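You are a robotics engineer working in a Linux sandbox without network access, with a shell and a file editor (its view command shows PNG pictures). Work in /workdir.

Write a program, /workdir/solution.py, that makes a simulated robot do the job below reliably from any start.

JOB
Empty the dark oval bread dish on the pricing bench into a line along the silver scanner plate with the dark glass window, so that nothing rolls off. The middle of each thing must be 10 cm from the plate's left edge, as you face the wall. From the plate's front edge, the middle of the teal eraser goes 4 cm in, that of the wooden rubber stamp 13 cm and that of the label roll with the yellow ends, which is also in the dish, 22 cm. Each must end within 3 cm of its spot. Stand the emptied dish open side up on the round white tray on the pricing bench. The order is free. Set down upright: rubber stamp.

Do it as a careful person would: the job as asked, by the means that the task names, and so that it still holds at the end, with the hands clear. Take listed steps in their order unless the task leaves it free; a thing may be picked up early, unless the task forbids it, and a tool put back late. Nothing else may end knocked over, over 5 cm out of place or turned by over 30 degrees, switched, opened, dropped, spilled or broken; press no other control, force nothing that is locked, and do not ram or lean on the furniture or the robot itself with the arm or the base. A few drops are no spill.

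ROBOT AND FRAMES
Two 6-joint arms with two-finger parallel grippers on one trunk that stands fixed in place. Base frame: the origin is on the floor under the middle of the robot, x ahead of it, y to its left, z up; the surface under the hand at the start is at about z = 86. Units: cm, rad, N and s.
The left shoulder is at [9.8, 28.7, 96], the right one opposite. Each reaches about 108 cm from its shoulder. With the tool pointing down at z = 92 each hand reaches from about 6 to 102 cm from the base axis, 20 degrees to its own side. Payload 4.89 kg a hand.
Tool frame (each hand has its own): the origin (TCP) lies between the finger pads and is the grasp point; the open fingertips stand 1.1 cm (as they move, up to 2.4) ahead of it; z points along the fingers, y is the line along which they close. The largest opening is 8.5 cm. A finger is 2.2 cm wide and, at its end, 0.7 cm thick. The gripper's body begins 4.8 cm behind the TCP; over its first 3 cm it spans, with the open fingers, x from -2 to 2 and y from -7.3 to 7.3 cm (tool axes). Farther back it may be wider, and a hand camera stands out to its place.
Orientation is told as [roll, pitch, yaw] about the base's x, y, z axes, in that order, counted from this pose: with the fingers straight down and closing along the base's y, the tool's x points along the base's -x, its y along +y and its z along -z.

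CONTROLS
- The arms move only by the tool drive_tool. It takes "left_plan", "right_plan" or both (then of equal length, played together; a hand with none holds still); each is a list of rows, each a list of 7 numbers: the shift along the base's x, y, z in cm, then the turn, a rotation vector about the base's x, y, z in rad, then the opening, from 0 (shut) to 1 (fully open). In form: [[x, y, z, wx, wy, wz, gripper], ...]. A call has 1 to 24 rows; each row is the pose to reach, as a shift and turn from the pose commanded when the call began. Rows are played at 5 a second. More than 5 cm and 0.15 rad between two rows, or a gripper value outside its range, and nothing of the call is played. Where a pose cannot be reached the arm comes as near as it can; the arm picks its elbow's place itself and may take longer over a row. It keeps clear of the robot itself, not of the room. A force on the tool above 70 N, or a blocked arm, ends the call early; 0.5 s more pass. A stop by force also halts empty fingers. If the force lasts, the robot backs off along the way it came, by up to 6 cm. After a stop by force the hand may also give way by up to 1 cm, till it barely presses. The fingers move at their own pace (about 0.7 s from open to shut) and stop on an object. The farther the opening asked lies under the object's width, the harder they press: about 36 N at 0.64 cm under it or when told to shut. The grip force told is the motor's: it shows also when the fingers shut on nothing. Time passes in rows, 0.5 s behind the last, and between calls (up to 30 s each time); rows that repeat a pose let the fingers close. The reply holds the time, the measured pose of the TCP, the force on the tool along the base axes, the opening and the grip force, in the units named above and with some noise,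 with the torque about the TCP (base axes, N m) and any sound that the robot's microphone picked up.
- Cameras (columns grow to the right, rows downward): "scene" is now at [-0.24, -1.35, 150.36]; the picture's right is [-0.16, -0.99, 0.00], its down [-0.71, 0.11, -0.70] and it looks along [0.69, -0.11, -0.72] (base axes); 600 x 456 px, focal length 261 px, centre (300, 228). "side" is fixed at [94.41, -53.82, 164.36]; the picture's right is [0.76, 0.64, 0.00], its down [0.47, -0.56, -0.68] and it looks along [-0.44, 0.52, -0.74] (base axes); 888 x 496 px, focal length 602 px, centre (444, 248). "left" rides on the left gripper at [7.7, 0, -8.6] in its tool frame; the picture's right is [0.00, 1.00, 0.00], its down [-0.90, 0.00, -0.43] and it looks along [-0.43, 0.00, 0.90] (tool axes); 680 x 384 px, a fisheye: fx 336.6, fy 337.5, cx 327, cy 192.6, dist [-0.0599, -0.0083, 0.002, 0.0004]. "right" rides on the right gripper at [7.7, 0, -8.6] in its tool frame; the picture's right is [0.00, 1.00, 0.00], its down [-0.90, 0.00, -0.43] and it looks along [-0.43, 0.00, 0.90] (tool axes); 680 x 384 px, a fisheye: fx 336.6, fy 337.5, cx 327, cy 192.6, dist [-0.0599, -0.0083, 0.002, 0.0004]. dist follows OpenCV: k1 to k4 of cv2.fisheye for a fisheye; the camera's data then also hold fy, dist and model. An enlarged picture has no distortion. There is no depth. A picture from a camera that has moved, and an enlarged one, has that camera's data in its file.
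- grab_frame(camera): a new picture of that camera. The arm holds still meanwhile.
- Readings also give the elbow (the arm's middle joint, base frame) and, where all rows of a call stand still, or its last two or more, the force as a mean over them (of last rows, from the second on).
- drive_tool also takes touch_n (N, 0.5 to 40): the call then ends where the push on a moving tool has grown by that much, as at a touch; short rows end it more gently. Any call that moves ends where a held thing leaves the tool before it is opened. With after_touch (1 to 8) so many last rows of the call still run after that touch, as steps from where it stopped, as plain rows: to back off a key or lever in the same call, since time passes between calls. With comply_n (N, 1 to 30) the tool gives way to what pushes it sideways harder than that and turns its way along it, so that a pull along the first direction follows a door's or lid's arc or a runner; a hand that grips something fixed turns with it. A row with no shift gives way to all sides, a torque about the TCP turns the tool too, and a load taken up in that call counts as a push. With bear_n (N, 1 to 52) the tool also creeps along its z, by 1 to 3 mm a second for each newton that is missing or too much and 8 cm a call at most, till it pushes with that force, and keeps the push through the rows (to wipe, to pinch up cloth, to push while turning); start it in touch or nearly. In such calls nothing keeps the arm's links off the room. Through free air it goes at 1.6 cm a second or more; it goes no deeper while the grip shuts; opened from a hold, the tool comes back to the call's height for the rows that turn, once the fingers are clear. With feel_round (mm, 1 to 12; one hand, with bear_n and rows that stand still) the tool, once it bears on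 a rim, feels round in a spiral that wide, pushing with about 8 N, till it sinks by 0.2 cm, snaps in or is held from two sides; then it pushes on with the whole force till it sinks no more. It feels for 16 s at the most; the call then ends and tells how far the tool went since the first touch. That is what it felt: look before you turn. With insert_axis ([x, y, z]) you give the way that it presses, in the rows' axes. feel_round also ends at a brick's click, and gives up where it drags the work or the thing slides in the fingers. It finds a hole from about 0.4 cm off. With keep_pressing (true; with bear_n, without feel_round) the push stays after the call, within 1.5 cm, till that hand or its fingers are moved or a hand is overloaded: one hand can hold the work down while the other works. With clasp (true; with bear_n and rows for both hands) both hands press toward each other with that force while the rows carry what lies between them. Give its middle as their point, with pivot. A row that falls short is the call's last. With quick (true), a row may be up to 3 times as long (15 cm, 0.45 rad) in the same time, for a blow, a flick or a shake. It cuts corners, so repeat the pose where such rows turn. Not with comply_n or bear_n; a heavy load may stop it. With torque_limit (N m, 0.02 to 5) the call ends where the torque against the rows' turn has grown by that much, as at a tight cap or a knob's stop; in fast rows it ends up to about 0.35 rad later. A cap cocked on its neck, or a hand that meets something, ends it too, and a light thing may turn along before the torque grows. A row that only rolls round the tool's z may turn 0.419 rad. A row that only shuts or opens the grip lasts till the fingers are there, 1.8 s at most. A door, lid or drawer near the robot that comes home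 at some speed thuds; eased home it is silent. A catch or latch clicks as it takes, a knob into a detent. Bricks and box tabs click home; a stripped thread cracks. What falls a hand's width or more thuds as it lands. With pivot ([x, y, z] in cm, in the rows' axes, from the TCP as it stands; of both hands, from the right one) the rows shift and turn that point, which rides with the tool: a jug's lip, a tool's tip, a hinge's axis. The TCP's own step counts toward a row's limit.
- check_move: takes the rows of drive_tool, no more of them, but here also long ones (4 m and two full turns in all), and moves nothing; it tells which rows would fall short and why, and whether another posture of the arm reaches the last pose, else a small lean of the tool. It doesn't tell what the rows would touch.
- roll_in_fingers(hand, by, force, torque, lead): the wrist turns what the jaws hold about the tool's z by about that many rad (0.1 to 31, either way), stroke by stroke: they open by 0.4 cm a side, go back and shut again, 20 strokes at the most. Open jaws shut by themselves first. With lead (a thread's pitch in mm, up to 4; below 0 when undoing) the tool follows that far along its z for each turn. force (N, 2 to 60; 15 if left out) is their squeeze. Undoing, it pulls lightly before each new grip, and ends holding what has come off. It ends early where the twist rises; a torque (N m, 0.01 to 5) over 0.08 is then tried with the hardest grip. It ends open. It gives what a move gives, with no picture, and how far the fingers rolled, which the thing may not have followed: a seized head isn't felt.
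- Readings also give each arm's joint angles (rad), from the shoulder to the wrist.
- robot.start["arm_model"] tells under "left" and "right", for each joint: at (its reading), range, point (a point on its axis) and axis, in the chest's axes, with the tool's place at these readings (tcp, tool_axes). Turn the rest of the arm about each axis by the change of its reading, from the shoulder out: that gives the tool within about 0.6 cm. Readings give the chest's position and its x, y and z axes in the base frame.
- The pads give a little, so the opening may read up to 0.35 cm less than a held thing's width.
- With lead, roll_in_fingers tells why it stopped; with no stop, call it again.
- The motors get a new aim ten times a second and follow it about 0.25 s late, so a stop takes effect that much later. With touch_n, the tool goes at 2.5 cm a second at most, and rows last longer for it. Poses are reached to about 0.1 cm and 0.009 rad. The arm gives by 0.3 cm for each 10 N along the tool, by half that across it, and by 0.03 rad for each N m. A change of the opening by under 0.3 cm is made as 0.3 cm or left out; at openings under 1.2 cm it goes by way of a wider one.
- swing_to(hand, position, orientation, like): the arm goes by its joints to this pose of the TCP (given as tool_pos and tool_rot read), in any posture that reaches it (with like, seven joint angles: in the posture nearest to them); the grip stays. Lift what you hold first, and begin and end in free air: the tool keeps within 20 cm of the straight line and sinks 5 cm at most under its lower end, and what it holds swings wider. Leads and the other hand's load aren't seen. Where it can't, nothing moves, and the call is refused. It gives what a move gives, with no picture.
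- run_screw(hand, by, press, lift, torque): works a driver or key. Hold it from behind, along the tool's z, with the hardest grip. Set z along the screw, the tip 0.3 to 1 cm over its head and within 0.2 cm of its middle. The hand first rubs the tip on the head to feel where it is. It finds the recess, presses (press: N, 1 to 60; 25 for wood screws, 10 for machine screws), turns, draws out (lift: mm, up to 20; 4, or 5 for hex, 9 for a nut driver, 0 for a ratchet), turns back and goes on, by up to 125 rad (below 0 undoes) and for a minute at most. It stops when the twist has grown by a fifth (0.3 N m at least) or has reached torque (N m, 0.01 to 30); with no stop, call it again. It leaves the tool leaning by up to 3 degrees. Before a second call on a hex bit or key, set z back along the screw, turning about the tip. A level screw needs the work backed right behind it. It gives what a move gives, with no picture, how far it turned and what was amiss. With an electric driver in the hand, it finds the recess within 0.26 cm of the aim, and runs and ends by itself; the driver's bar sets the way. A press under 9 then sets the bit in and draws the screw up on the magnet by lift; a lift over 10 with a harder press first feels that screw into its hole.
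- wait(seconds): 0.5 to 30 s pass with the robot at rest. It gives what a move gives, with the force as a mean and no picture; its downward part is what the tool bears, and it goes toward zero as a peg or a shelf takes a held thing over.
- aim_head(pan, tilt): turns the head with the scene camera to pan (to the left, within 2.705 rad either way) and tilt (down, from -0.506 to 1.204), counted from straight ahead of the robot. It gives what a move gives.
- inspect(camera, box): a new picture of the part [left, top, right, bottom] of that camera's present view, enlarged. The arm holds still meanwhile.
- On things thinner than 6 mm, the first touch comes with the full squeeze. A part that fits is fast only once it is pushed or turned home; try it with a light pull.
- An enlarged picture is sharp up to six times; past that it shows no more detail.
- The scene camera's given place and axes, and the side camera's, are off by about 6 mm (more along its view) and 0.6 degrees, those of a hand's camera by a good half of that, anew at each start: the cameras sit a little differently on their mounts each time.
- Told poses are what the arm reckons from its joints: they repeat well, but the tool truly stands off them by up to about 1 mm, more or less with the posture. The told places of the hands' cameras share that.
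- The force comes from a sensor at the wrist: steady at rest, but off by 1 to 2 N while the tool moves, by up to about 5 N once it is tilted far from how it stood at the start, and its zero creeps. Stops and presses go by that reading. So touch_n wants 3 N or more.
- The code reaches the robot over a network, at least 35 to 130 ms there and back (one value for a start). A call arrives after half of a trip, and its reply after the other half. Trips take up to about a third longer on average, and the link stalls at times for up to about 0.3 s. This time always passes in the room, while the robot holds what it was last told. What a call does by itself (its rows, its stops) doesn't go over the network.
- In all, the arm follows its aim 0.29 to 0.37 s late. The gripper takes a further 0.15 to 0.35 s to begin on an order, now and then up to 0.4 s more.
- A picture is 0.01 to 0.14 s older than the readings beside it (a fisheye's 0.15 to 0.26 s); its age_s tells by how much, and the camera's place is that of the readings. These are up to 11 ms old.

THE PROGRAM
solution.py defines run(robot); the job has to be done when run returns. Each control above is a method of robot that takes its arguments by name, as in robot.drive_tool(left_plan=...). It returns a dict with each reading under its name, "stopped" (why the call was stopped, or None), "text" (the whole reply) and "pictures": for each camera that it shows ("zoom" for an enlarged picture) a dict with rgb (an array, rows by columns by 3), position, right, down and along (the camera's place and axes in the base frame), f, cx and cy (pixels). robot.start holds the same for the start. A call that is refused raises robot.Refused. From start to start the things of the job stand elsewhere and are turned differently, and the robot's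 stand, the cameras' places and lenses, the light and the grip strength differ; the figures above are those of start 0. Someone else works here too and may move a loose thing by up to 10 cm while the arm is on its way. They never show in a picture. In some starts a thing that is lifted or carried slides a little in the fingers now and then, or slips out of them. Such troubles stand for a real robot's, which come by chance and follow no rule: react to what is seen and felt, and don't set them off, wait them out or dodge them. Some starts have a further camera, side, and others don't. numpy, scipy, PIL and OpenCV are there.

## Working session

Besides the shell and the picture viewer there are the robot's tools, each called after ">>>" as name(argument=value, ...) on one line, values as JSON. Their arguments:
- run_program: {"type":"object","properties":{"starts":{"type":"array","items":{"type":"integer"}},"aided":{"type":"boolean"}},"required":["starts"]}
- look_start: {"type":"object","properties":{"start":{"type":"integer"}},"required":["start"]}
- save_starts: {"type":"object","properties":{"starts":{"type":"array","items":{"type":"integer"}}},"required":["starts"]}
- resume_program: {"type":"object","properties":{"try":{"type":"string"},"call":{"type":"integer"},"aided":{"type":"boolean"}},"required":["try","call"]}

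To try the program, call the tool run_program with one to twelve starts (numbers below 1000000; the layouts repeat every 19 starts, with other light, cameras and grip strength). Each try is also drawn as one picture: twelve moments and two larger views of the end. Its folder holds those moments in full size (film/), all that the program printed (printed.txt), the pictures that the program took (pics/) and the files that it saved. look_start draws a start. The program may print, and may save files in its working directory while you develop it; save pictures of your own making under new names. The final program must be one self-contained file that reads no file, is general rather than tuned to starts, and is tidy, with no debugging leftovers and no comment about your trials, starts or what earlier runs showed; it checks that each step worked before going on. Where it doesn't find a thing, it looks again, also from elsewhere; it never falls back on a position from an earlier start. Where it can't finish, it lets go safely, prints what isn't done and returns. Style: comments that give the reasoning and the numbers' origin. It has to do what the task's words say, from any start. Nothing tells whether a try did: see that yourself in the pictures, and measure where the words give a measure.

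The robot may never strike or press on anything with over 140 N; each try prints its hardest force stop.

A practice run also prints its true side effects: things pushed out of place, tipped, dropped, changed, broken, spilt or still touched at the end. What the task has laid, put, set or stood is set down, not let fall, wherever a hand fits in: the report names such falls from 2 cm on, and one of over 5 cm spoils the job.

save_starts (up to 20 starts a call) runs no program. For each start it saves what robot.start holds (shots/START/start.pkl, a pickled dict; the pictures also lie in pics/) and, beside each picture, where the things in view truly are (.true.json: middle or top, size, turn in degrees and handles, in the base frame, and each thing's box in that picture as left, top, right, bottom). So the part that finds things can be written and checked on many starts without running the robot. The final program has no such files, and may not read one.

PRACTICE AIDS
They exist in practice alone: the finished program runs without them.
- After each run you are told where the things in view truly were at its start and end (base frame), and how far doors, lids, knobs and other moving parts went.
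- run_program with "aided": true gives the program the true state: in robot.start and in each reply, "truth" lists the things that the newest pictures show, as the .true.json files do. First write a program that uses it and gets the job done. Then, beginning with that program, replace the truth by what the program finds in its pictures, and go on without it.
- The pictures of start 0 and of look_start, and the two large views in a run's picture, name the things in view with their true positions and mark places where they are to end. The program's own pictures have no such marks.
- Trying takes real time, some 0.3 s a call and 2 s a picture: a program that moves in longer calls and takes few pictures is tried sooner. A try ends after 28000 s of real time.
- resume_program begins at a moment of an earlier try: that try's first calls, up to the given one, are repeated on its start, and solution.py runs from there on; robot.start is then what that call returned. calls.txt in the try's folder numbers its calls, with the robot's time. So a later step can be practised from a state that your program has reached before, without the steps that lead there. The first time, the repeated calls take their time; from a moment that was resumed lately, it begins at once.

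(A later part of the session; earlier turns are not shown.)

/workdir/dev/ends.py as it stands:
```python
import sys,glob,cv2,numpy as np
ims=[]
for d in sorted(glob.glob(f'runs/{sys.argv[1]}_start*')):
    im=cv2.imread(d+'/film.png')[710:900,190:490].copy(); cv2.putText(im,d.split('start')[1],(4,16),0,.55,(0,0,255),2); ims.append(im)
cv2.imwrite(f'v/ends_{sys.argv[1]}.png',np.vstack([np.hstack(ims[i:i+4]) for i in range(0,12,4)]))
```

View /workdir/v/ends_029.png

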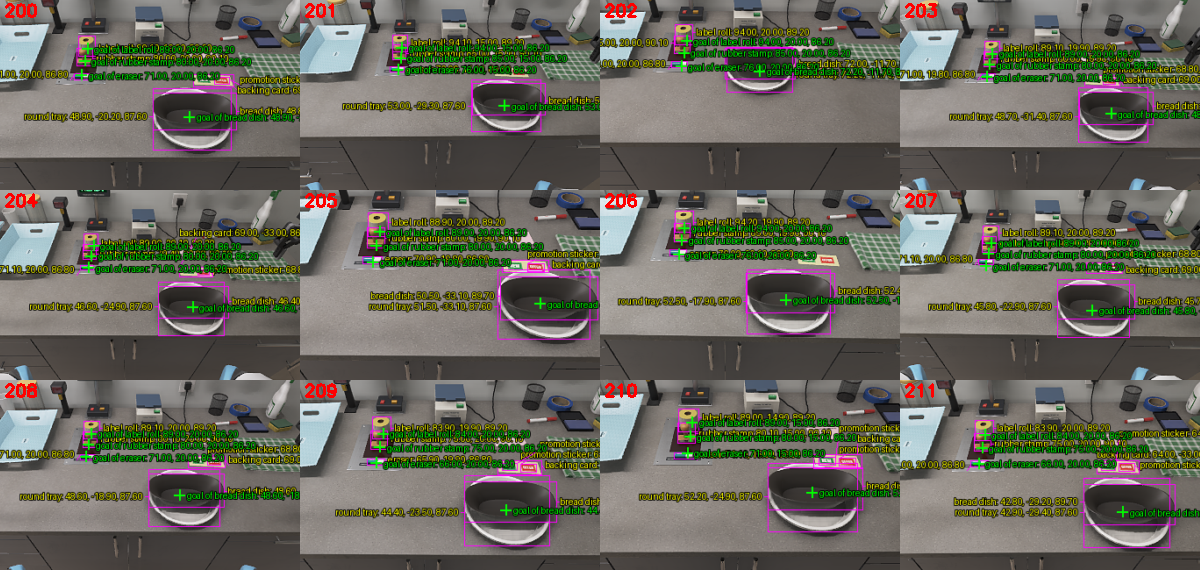

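>>> run_program(starts=[212,213,214,215,216,217,218,219,220,221,222,223])

```text
start 212: the program ran to its end; ended at 284 s after 145 calls; force stops 0; side effects: none; picture: runs/030_start212/film.png
truly, at the start (base frame, cm): label roll middle [49.0, 7.0, 90.1], turned -89.0 degrees; scanner plate top [81.0, 15.0, 86.2], turned -90.0 degrees; rubber stamp middle [45.8, 15.1, 90.5], turned -98.0 degrees; eraser middle [49.3, 12.3, 87.0], turned -94.0 degrees; bread dish middle [49.0, 12.0, 89.4], turned -90.0 degrees; round tray middle [48.1, -35.1, 87.6], turned 118.0 degrees
truly, at the end (base frame, cm): label roll middle [89.2, 15.0, 89.2], turned -87.0 degrees; scanner plate top [81.0, 15.0, 86.2], turned -90.0 degrees; rubber stamp middle [80.1, 15.0, 90.1], turned -90.0 degrees; eraser middle [71.0, 15.1, 86.8], turned -90.0 degrees; bread dish middle [48.0, -35.1, 89.7], turned -90.0 degrees; round tray middle [48.1, -35.1, 87.6], turned 118.0 degrees; promotion sticker middle [68.8, -41.5, 86.1], turned -94.0 degrees; backing card middle [69.0, -38.0, 86.0], turned -94.0 degrees; promotion sticker middle [69.2, -34.5, 86.1], turned -94.0 degrees
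truly, parts that move: barcode scanner trigger turns from 0 (shut) to 12 (open) degrees: -0 at the start, -0 to -0 on the way, -0 at the end; price checker switch turns from -12 (shut) to 12 (open) degrees: 12 at the start, 12 to 12 on the way, 12 at the end; clear key slides from 0 (shut) to 3 (open) mm: -0 at the start, -0 to -0 on the way, -0 at the end; print key slides from 0 (shut) to 3 (open) mm: -0 at the start, -0 to -0 on the way, -0 at the end; printer lid turns from 0 (shut) to 95 (open) degrees: -0 at the start, -0 to -0 on the way, -0 at the end; left stock cupboard door turns from 0 (shut) to 108 (open) degrees: 0 at the start, 0 to 0 on the way, 0 at the end
The rubber stamp slipped; looking for it.
Done: all four things were seen in their places.

start 213: the program ran to its end; ended at 251 s after 125 calls; force stops 0; side effects: none; picture: runs/030_start213/film.png
truly, at the start (base frame, cm): label roll middle [49.0, 17.1, 90.1], turned -88.0 degrees; scanner plate top [81.0, 25.0, 86.2], turned -90.0 degrees; rubber stamp middle [46.9, 24.7, 90.3], turned -99.0 degrees; eraser middle [49.4, 22.7, 87.0], turned -97.0 degrees; bread dish middle [49.0, 22.0, 89.4], turned -90.0 degrees; round tray middle [47.5, -12.9, 87.6], turned 151.0 degrees; promotion sticker middle [69.2, -24.5, 86.1], turned -94.0 degrees; backing card middle [69.0, -28.0, 86.0], turned -94.0 degrees; woven tray middle [83.0, 57.5, 89.1], turned -87.0 degrees; promotion sticker middle [68.8, -31.5, 86.1], turned -94.0 degrees
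truly, at the end (base frame, cm): label roll middle [89.1, 25.0, 89.2], turned -100.0 degrees; scanner plate top [81.0, 25.0, 86.2], turned -90.0 degrees; rubber stamp middle [80.0, 25.0, 90.1], turned -90.0 degrees; eraser middle [71.0, 24.9, 86.8], turned -90.0 degrees; bread dish middle [47.5, -12.9, 89.7], turned -90.0 degrees; round tray middle [47.5, -12.9, 87.6], turned 151.0 degrees; promotion sticker middle [68.8, -31.5, 86.1], turned -94.0 degrees
truly, parts that move: barcode scanner trigger turns from 0 (shut) to 12 (open) degrees: -0 at the start, -0 to -0 on the way, -0 at the end; clear key slides from 0 (shut) to 3 (open) mm: -0 at the start, -0 to -0 on the way, -0 at the end; print key slides from 0 (shut) to 3 (open) mm: -0 at the start, -0 to -0 on the way, -0 at the end; printer lid turns from 0 (shut) to 95 (open) degrees: -0 at the start, -0 to -0 on the way, -0 at the end; price checker switch turns from -12 (shut) to 12 (open) degrees: 12 at the start, 12 to 12 on the way, 12 at the end; left stock cupboard door turns from 0 (shut) to 108 (open) degrees: 0 at the start, 0 to 0 on the way, 0 at the end; right stock cupboard door turns from 0 (shut) to 108 (open) degrees: 0 at the start, 0 to 0 on the way, 0 at the end
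Done: all four things were seen in their places.

start 214: the program ran to its end; ended at 245 s after 126 calls; force stops 0; side effects: none; picture: runs/030_start214/film.png
truly, at the start (base frame, cm): label roll middle [49.0, 17.0, 90.1], turned -89.0 degrees; scanner plate top [81.0, 25.0, 86.2], turned -90.0 degrees; rubber stamp middle [45.8, 25.1, 90.5], turned -98.0 degrees; eraser middle [49.3, 22.3, 87.0], turned -94.0 degrees; bread dish middle [49.0, 22.0, 89.4], turned -90.0 degrees; round tray middle [48.4, -12.2, 87.6], turned -113.0 degrees; promotion sticker middle [69.2, -24.5, 86.1], turned -94.0 degrees; backing card middle [69.0, -28.0, 86.0], turned -94.0 degrees; promotion sticker middle [68.8, -31.5, 86.1], turned -94.0 degrees; woven tray middle [83.0, 57.5, 89.1], turned -87.0 degrees
truly, at the end (base frame, cm): label roll middle [89.0, 25.0, 89.2], turned -89.0 degrees; scanner plate top [81.0, 25.0, 86.2], turned -90.0 degrees; rubber stamp middle [80.0, 25.0, 90.1], turned -91.0 degrees; eraser middle [71.1, 24.9, 86.8], turned -90.0 degrees; bread dish middle [49.2, -12.1, 89.7], turned -89.0 degrees; round tray middle [48.4, -12.2, 87.6], turned -113.0 degrees; promotion sticker middle [68.8, -31.5, 86.1], turned -94.0 degrees
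truly, parts that move: barcode scanner trigger turns from 0 (shut) to 12 (open) degrees: -0 at the start, -0 to -0 on the way, -0 at the end; price checker switch turns from -12 (shut) to 12 (open) degrees: 12 at the start, 12 to 12 on the way, 12 at the end; clear key slides from 0 (shut) to 3 (open) mm: -0 at the start, -0 to -0 on the way, -0 at the end; print key slides from 0 (shut) to 3 (open) mm: -0 at the start, -0 to -0 on the way, -0 at the end; printer lid turns from 0 (shut) to 95 (open) degrees: -0 at the start, -0 to -0 on the way, -0 at the end; left stock cupboard door turns from 0 (shut) to 108 (open) degrees: 0 at the start, 0 to 0 on the way, 0 at the end; right stock cupboard door turns from 0 (shut) to 108 (open) degrees: 0 at the start, 0 to 0 on the way, 0 at the end
Done: all four things were seen in their places.

start 215: the program ran to its end; ended at 258 s after 129 calls; force stops 0; side effects: none; picture: runs/030_start215/film.png
truly, at the start (base frame, cm): label roll middle [49.0, 7.1, 90.1], turned -88.0 degrees; scanner plate top [81.0, 15.0, 86.2], turned -90.0 degrees; rubber stamp middle [46.9, 14.7, 90.3], turned -99.0 degrees; eraser middle [49.4, 12.7, 87.0], turned -97.0 degrees; bread dish middle [49.0, 12.0, 89.4], turned -90.0 degrees; round tray middle [47.4, -36.4, 87.6], turned -85.0 degrees; promotion sticker middle [69.2, -34.5, 86.1], turned -94.0 degrees; backing card middle [69.0, -38.0, 86.0], turned -94.0 degrees; promotion sticker middle [68.7, -41.5, 86.1], turned -94.0 degrees; delivery docket middle [85.0, -38.0, 86.0], turned -86.0 degrees; print key middle [96.3, -17.8, 94.9], slid to -0.0 (shut 0.0, open 0.3); woven tray middle [83.0, 47.5, 89.1], turned -88.0 degrees
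truly, at the end (base frame, cm): label roll middle [89.2, 14.9, 89.2], turned -93.0 degrees; scanner plate top [81.0, 15.0, 86.2], turned -90.0 degrees; rubber stamp middle [80.1, 15.0, 90.1], turned -90.0 degrees; eraser middle [71.1, 15.0, 86.8], turned -90.0 degrees; bread dish middle [47.2, -36.5, 89.7], turned -90.0 degrees; round tray middle [47.4, -36.4, 87.6], turned -85.0 degrees; promotion sticker middle [68.7, -41.5, 86.1], turned -94.0 degrees; backing card middle [69.0, -38.0, 86.0], turned -94.0 degrees; promotion sticker middle [69.2, -34.5, 86.1], turned -94.0 degrees
truly, parts that move: print key slides from 0 (shut) to 3 (open) mm: -0 at the start, -0 to -0 on the way, -0 at the end; barcode scanner trigger turns from 0 (shut) to 12 (open) degrees: -0 at the start, -0 to -0 on the way, -0 at the end; price checker switch turns from -12 (shut) to 12 (open) degrees: 12 at the start, 12 to 12 on the way, 12 at the end; clear key slides from 0 (shut) to 3 (open) mm: -0 at the start, -0 to -0 on the way, -0 at the end; printer lid turns from 0 (shut) to 95 (open) degrees: -0 at the start, -0 to -0 on the way, -0 at the end; left stock cupboard door turns from 0 (shut) to 108 (open) degrees: 0 at the start, 0 to 0 on the way, 0 at the end
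Done: all four things were seen in their places.

start 216: the program ran to its end; ended at 259 s after 129 calls; force stops 0; side effects: none; picture: runs/030_start216/film.png
truly, at the start (base frame, cm): label roll middle [54.0, 7.0, 90.1], turned -89.0 degrees; scanner plate top [86.0, 15.0, 86.2], turned -90.0 degrees; rubber stamp middle [50.8, 15.0, 90.5], turned -98.0 degrees; eraser middle [54.3, 12.3, 87.0], turned -94.0 degrees; bread dish middle [54.0, 12.0, 89.4], turned -90.0 degrees; round tray middle [53.1, -34.9, 87.6], turned -153.0 degrees; promotion sticker middle [74.2, -34.5, 86.1], turned -94.0 degrees; backing card middle [74.0, -38.0, 86.0], turned -94.0 degrees; promotion sticker middle [73.7, -41.5, 86.1], turned -94.0 degrees; delivery docket middle [90.0, -38.0, 86.0], turned -86.0 degrees
truly, at the end (base frame, cm): label roll middle [94.1, 15.0, 89.2], turned -90.0 degrees; scanner plate top [86.0, 15.0, 86.2], turned -90.0 degrees; rubber stamp middle [85.1, 15.0, 90.1], turned -91.0 degrees; eraser middle [76.0, 15.1, 86.8], turned -90.0 degrees; bread dish middle [53.0, -35.0, 89.7], turned -90.0 degrees; round tray middle [53.1, -34.9, 87.6], turned -153.0 degrees
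truly, parts that move: barcode scanner trigger turns from 0 (shut) to 12 (open) degrees: -0 at the start, -0 to -0 on the way, -0 at the end; price checker switch turns from -12 (shut) to 12 (open) degrees: 12 at the start, 12 to 12 on the way, 12 at the end; clear key slides from 0 (shut) to 3 (open) mm: -0 at the start, -0 to -0 on the way, -0 at the end; print key slides from 0 (shut) to 3 (open) mm: -0 at the start, -0 to -0 on the way, -0 at the end; printer lid turns from 0 (shut) to 95 (open) degrees: -0 at the start, -0 to -0 on the way, -0 at the end; left stock cupboard door turns from 0 (shut) to 108 (open) degrees: 0 at the start, 0 to 0 on the way, 0 at the end
Done: all four things were seen in their places.

start 217: the program ran to its end; ended at 251 s after 129 calls; force stops 0; side effects: none; picture: runs/030_start217/film.png
truly, at the start (base frame, cm): label roll middle [44.0, 7.1, 90.1], turned -88.0 degrees; scanner plate top [76.0, 15.0, 86.2], turned -90.0 degrees; rubber stamp middle [41.9, 14.7, 90.3], turned -99.0 degrees; eraser middle [44.4, 12.7, 87.0], turned -97.0 degrees; bread dish middle [44.0, 12.0, 89.4], turned -90.0 degrees; round tray middle [43.2, -29.9, 87.6], turned 151.0 degrees; promotion sticker middle [64.2, -34.5, 86.1], turned -94.0 degrees; backing card middle [64.0, -38.0, 86.0], turned -94.0 degrees; promotion sticker middle [63.7, -41.5, 86.1], turned -94.0 degrees; woven tray middle [78.0, 47.5, 89.1], turned -88.0 degrees
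truly, at the end (base frame, cm): label roll middle [84.2, 14.9, 89.2], turned -92.0 degrees; scanner plate top [76.0, 15.0, 86.2], turned -90.0 degrees; rubber stamp middle [75.0, 14.9, 90.1], turned -90.0 degrees; eraser middle [66.0, 15.0, 86.8], turned -90.0 degrees; bread dish middle [43.1, -29.9, 89.7], turned -90.0 degrees; round tray middle [43.2, -29.9, 87.6], turned 151.0 degrees; promotion sticker middle [63.7, -41.5, 86.1], turned -94.0 degrees; backing card middle [64.0, -38.0, 86.0], turned -94.0 degrees; promotion sticker middle [64.2, -34.5, 86.1], turned -94.0 degrees
truly, parts that move: barcode scanner trigger turns from 0 (shut) to 12 (open) degrees: -0 at the start, -0 to -0 on the way, -0 at the end; price checker switch turns from -12 (shut) to 12 (open) degrees: 12 at the start, 12 to 12 on the way, 12 at the end; clear key slides from 0 (shut) to 3 (open) mm: -0 at the start, -0 to -0 on the way, -0 at the end; print key slides from 0 (shut) to 3 (open) mm: -0 at the start, -0 to -0 on the way, -0 at the end; printer lid turns from 0 (shut) to 95 (open) degrees: -0 at the start, -0 to -0 on the way, -0 at the end; left stock cupboard door turns from 0 (shut) to 108 (open) degrees: 0 at the start, 0 to 0 on the way, 0 at the end; right stock cupboard door turns from 0 (shut) to 108 (open) degrees: 0 at the start, 0 to 0 on the way, 0 at the end
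Done: all four things were seen in their places.

start 218: the program ran to its end; ended at 264 s after 129 calls; force stops 0; side effects: none; picture: runs/030_start218/film.png
truly, at the start (base frame, cm): label roll middle [44.0, 7.1, 90.1], turned -88.0 degrees; scanner plate top [76.0, 15.0, 86.2], turned -90.0 degrees; rubber stamp middle [41.9, 14.7, 90.3], turned -99.0 degrees; eraser middle [44.4, 12.7, 87.0], turned -97.0 degrees; bread dish middle [44.0, 12.0, 89.4], turned -90.0 degrees; round tray middle [45.4, -25.9, 87.6], turned 82.0 degrees; promotion sticker middle [64.2, -34.5, 86.1], turned -94.0 degrees; backing card middle [64.0, -38.0, 86.0], turned -94.0 degrees; promotion sticker middle [63.7, -41.5, 86.1], turned -94.0 degrees; woven tray middle [78.0, 47.5, 89.1], turned -88.0 degrees; print key middle [91.3, -17.8, 94.9], slid to -0.0 (shut 0.0, open 0.3); delivery docket middle [80.0, -38.0, 86.0], turned -86.0 degrees
truly, at the end (base frame, cm): label roll middle [84.1, 15.0, 89.2], turned -99.0 degrees; scanner plate top [76.0, 15.0, 86.2], turned -90.0 degrees; rubber stamp middle [75.0, 14.9, 90.1], turned -89.0 degrees; eraser middle [66.0, 14.9, 86.8], turned -90.0 degrees; bread dish middle [45.4, -25.8, 89.7], turned -90.0 degrees; round tray middle [45.4, -25.9, 87.6], turned 82.0 degrees; promotion sticker middle [63.7, -41.5, 86.1], turned -94.0 degrees; backing card middle [64.0, -38.0, 86.0], turned -94.0 degrees; promotion sticker middle [64.2, -34.5, 86.1], turned -94.0 degrees
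truly, parts that move: print key slides from 0 (shut) to 3 (open) mm: -0 at the start, -0 to -0 on the way, -0 at the end; barcode scanner trigger turns from 0 (shut) to 12 (open) degrees: -0 at the start, -0 to -0 on the way, -0 at the end; price checker switch turns from -12 (shut) to 12 (open) degrees: 12 at the start, 12 to 12 on the way, 12 at the end; clear key slides from 0 (shut) to 3 (open) mm: -0 at the start, -0 to -0 on the way, -0 at the end; printer lid turns from 0 (shut) to 95 (open) degrees: -0 at the start, -0 to -0 on the way, -0 at the end; left stock cupboard door turns from 0 (shut) to 108 (open) degrees: 0 at the start, 0 to 0 on the way, 0 at the end; right stock cupboard door turns from 0 (shut) to 108 (open) degrees: 0 at the start, 0 to 0 on the way, 0 at the end
Done: all four things were seen in their places.

start 219: the program ran to its end; ended at 255 s after 129 calls; force stops 0; side effects: none; picture: runs/030_start219/film.png
truly, at the start (base frame, cm): label roll middle [49.0, 12.1, 90.1], turned -88.0 degrees; scanner plate top [81.0, 20.0, 86.2], turned -90.0 degrees; rubber stamp middle [46.9, 19.7, 90.3], turned -99.0 degrees; eraser middle [49.4, 17.7, 87.0], turned -97.0 degrees; bread dish middle [49.0, 17.0, 89.4], turned -90.0 degrees; round tray middle [48.9, -20.2, 87.6], turned 84.0 degrees; promotion sticker middle [69.2, -29.5, 86.1], turned -94.0 degrees; backing card middle [69.0, -33.0, 86.0], turned -94.0 degrees; promotion sticker middle [68.8, -36.5, 86.1], turned -94.0 degrees
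truly, at the end (base frame, cm): label roll middle [89.1, 20.0, 89.2], turned -102.0 degrees; scanner plate top [81.0, 20.0, 86.2], turned -90.0 degrees; rubber stamp middle [80.1, 20.0, 90.1], turned -90.0 degrees; eraser middle [71.0, 20.0, 86.8], turned -90.0 degrees; bread dish middle [48.7, -20.2, 89.7], turned -90.0 degrees; round tray middle [48.9, -20.2, 87.6], turned 84.0 degrees; promotion sticker middle [68.8, -36.5, 86.1], turned -94.0 degrees; backing card middle [69.0, -33.0, 86.0], turned -94.0 degrees
truly, parts that move: barcode scanner trigger turns from 0 (shut) to 12 (open) degrees: -0 at the start, -0 to -0 on the way, -0 at the end; price checker switch turns from -12 (shut) to 12 (open) degrees: 12 at the start, 12 to 12 on the way, 12 at the end; clear key slides from 0 (shut) to 3 (open) mm: -0 at the start, -0 to -0 on the way, -0 at the end; print key slides from 0 (shut) to 3 (open) mm: -0 at the start, -0 to -0 on the way, -0 at the end; printer lid turns from 0 (shut) to 95 (open) degrees: -0 at the start, -0 to -0 on the way, -0 at the end; left stock cupboard door turns from 0 (shut) to 108 (open) degrees: 0 at the start, 0 to 0 on the way, 0 at the end; right stock cupboard door turns from 0 (shut) to 108 (open) degrees: 0 at the start, 0 to 0 on the way, 0 at the end
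Done: all four things were seen in their places.

start 220: the program ran to its end; ended at 262 s after 129 calls; force stops 0; side effects: none; picture: runs/030_start220/film.png
truly, at the start (base frame, cm): label roll middle [54.0, 7.1, 90.1], turned -88.0 degrees; scanner plate top [86.0, 15.0, 86.2], turned -90.0 degrees; rubber stamp middle [51.9, 14.7, 90.3], turned -99.0 degrees; eraser middle [54.4, 12.7, 87.0], turned -97.0 degrees; bread dish middle [54.0, 12.0, 89.4], turned -90.0 degrees; round tray middle [53.0, -29.3, 87.6], turned 12.0 degrees
truly, at the end (base frame, cm): label roll middle [94.0, 14.9, 89.2], turned -87.0 degrees; scanner plate top [86.0, 15.0, 86.2], turned -90.0 degrees; rubber stamp middle [85.1, 14.9, 90.1], turned -90.0 degrees; eraser middle [76.0, 15.0, 86.8], turned -90.0 degrees; bread dish middle [53.0, -29.4, 89.7], turned -90.0 degrees; round tray middle [53.0, -29.3, 87.6], turned 12.0 degrees
truly, parts that move: barcode scanner trigger turns from 0 (shut) to 12 (open) degrees: -0 at the start, -0 to -0 on the way, -0 at the end; price checker switch turns from -12 (shut) to 12 (open) degrees: 12 at the start, 12 to 12 on the way, 12 at the end; clear key slides from 0 (shut) to 3 (open) mm: -0 at the start, -0 to -0 on the way, -0 at the end; print key slides from 0 (shut) to 3 (open) mm: -0 at the start, -0 to -0 on the way, -0 at the end; printer lid turns from 0 (shut) to 95 (open) degrees: -0 at the start, -0 to -0 on the way, -0 at the end; left stock cupboard door turns from 0 (shut) to 108 (open) degrees: 0 at the start, 0 to 0 on the way, 0 at the end; right stock cupboard door turns from 0 (shut) to 108 (open) degrees: 0 at the start, 0 to 0 on the way, 0 at the end
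Done: all four things were seen in their places.

start 221: the program ran to its end; ended at 242 s after 128 calls; force stops 0; side effects: none; picture: runs/030_start221/film.png
truly, at the start (base frame, cm): label roll middle [54.0, 12.1, 90.1], turned -88.0 degrees; scanner plate top [86.0, 20.0, 86.2], turned -90.0 degrees; rubber stamp middle [51.9, 19.7, 90.3], turned -99.0 degrees; eraser middle [54.4, 17.7, 87.0], turned -97.0 degrees; bread dish middle [54.0, 17.0, 89.4], turned -90.0 degrees; round tray middle [72.2, -11.7, 87.6], turned -87.0 degrees; woven tray middle [88.0, 52.5, 89.1], turned -87.0 degrees
truly, at the end (base frame, cm): label roll middle [94.1, 20.0, 89.2], turned -89.0 degrees; scanner plate top [86.0, 20.0, 86.2], turned -90.0 degrees; rubber stamp middle [84.9, 19.8, 90.1], turned -96.0 degrees; eraser middle [76.0, 20.0, 86.8], turned -90.0 degrees; bread dish middle [72.2, -11.7, 89.7], turned -90.0 degrees; round tray middle [72.2, -11.7, 87.6], turned -87.0 degrees
truly, parts that move: barcode scanner trigger turns from 0 (shut) to 12 (open) degrees: -0 at the start, -0 to -0 on the way, -0 at the end; price checker switch turns from -12 (shut) to 12 (open) degrees: 12 at the start, 12 to 12 on the way, 12 at the end; clear key slides from 0 (shut) to 3 (open) mm: -0 at the start, -0 to -0 on the way, -0 at the end; print key slides from 0 (shut) to 3 (open) mm: -0 at the start, -0 to -0 on the way, -0 at the end; printer lid turns from 0 (shut) to 95 (open) degrees: -0 at the start, -0 to -0 on the way, -0 at the end; left stock cupboard door turns from 0 (shut) to 108 (open) degrees: 0 at the start, 0 to 0 on the way, 0 at the end
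Done: all four things were seen in their places.

start 222: the program ran to its end; ended at 257 s after 129 calls; force stops 0; side effects: none; picture: runs/030_start222/film.png
truly, at the start (base frame, cm): label roll middle [49.0, 12.1, 90.1], turned -88.0 degrees; scanner plate top [81.0, 20.0, 86.2], turned -90.0 degrees; rubber stamp middle [46.9, 19.7, 90.3], turned -99.0 degrees; eraser middle [49.4, 17.7, 87.0], turned -97.0 degrees; bread dish middle [49.0, 17.0, 89.4], turned -90.0 degrees; round tray middle [48.7, -31.4, 87.6], turned 157.0 degrees; promotion sticker middle [69.2, -29.5, 86.1], turned -94.0 degrees; backing card middle [69.0, -33.0, 86.0], turned -94.0 degrees; promotion sticker middle [68.8, -36.5, 86.1], turned -94.0 degrees; print key middle [96.3, -12.8, 94.9], slid to -0.0 (shut 0.0, open 0.3)
truly, at the end (base frame, cm): label roll middle [89.0, 20.0, 89.2], turned -103.0 degrees; scanner plate top [81.0, 20.0, 86.2], turned -90.0 degrees; rubber stamp middle [80.0, 20.0, 90.1], turned -90.0 degrees; eraser middle [71.0, 20.0, 86.8], turned -90.0 degrees; bread dish middle [48.7, -31.4, 89.7], turned -90.0 degrees; round tray middle [48.7, -31.4, 87.6], turned 157.0 degrees; promotion sticker middle [68.8, -36.5, 86.1], turned -94.0 degrees; backing card middle [69.0, -33.0, 86.0], turned -94.0 degrees
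truly, parts that move: print key slides from 0 (shut) to 3 (open) mm: -0 at the start, -0 to -0 on the way, -0 at the end; barcode scanner trigger turns from 0 (shut) to 12 (open) degrees: -0 at the start, -0 to -0 on the way, -0 at the end; clear key slides from 0 (shut) to 3 (open) mm: -0 at the start, -0 to -0 on the way, -0 at the end; price checker switch turns from -12 (shut) to 12 (open) degrees: 12 at the start, 12 to 12 on the way, 12 at the end; printer lid turns from 0 (shut) to 95 (open) degrees: -0 at the start, -0 to -0 on the way, -0 at the end; left stock cupboard door turns from 0 (shut) to 108 (open) degrees: 0 at the start, 0 to 0 on the way, 0 at the end
Done: all four things were seen in their places.

start 223: the program ran to its end; ended at 259 s after 129 calls; force stops 0; side effects: none; picture: runs/030_start223/film.png
truly, at the start (base frame, cm): label roll middle [49.0, 12.0, 90.1], turned -89.0 degrees; scanner plate top [81.0, 20.0, 86.2], turned -90.0 degrees; rubber stamp middle [45.8, 20.0, 90.5], turned -98.0 degrees; eraser middle [49.3, 17.3, 87.0], turned -94.0 degrees; bread dish middle [49.0, 17.0, 89.4], turned -90.0 degrees; round tray middle [46.6, -24.9, 87.6], turned 101.0 degrees; woven tray middle [83.0, 52.5, 89.1], turned -88.0 degrees; promotion sticker middle [69.2, -29.5, 86.1], turned -94.0 degrees
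truly, at the end (base frame, cm): label roll middle [89.1, 20.0, 89.2], turned -86.0 degrees; scanner plate top [81.0, 20.0, 86.2], turned -90.0 degrees; rubber stamp middle [80.2, 20.0, 90.1], turned -91.0 degrees; eraser middle [71.0, 19.9, 86.8], turned -90.0 degrees; bread dish middle [46.5, -24.9, 89.7], turned -90.0 degrees; round tray middle [46.6, -24.9, 87.6], turned 101.0 degrees; promotion sticker middle [68.7, -36.5, 86.1], turned -94.0 degrees; backing card middle [69.0, -33.0, 86.0], turned -94.0 degrees
truly, parts that move: barcode scanner trigger turns from 0 (shut) to 12 (open) degrees: -0 at the start, -0 to -0 on the way, -0 at the end; price checker switch turns from -12 (shut) to 12 (open) degrees: 12 at the start, 12 to 12 on the way, 12 at the end; clear key slides from 0 (shut) to 3 (open) mm: -0 at the start, -0 to -0 on the way, -0 at the end; print key slides from 0 (shut) to 3 (open) mm: -0 at the start, -0 to -0 on the way, -0 at the end; printer lid turns from 0 (shut) to 95 (open) degrees: -0 at the start, -0 to -0 on the way, -0 at the end; left stock cupboard door turns from 0 (shut) to 108 (open) degrees: 0 at the start, 0 to 0 on the way, 0 at the end; right stock cupboard door turns from 0 (shut) to 108 (open) degrees: 0 at the start, 0 to 0 on the way, 0 at the end
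Done: all four things were seen in their places.
```

```bash
cd /workdir && cmp solution.py final_v3.py && echo same && python3 -m py_compile solution.py && wc -l solution.py && python3 dev/ends.py 030; ls -la v/ends_030.png
```

```text
same
1550 solution.py
-rw-r--r-- 1 agent agent 1155575 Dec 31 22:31 v/ends_030.png
```

View /workdir/v/ends_030.png

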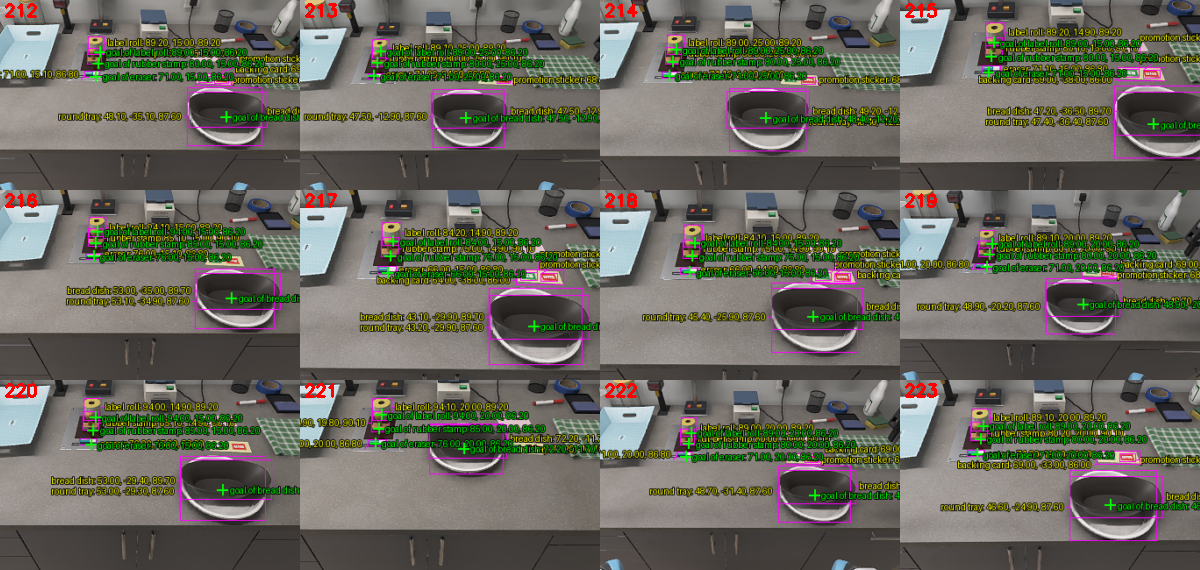

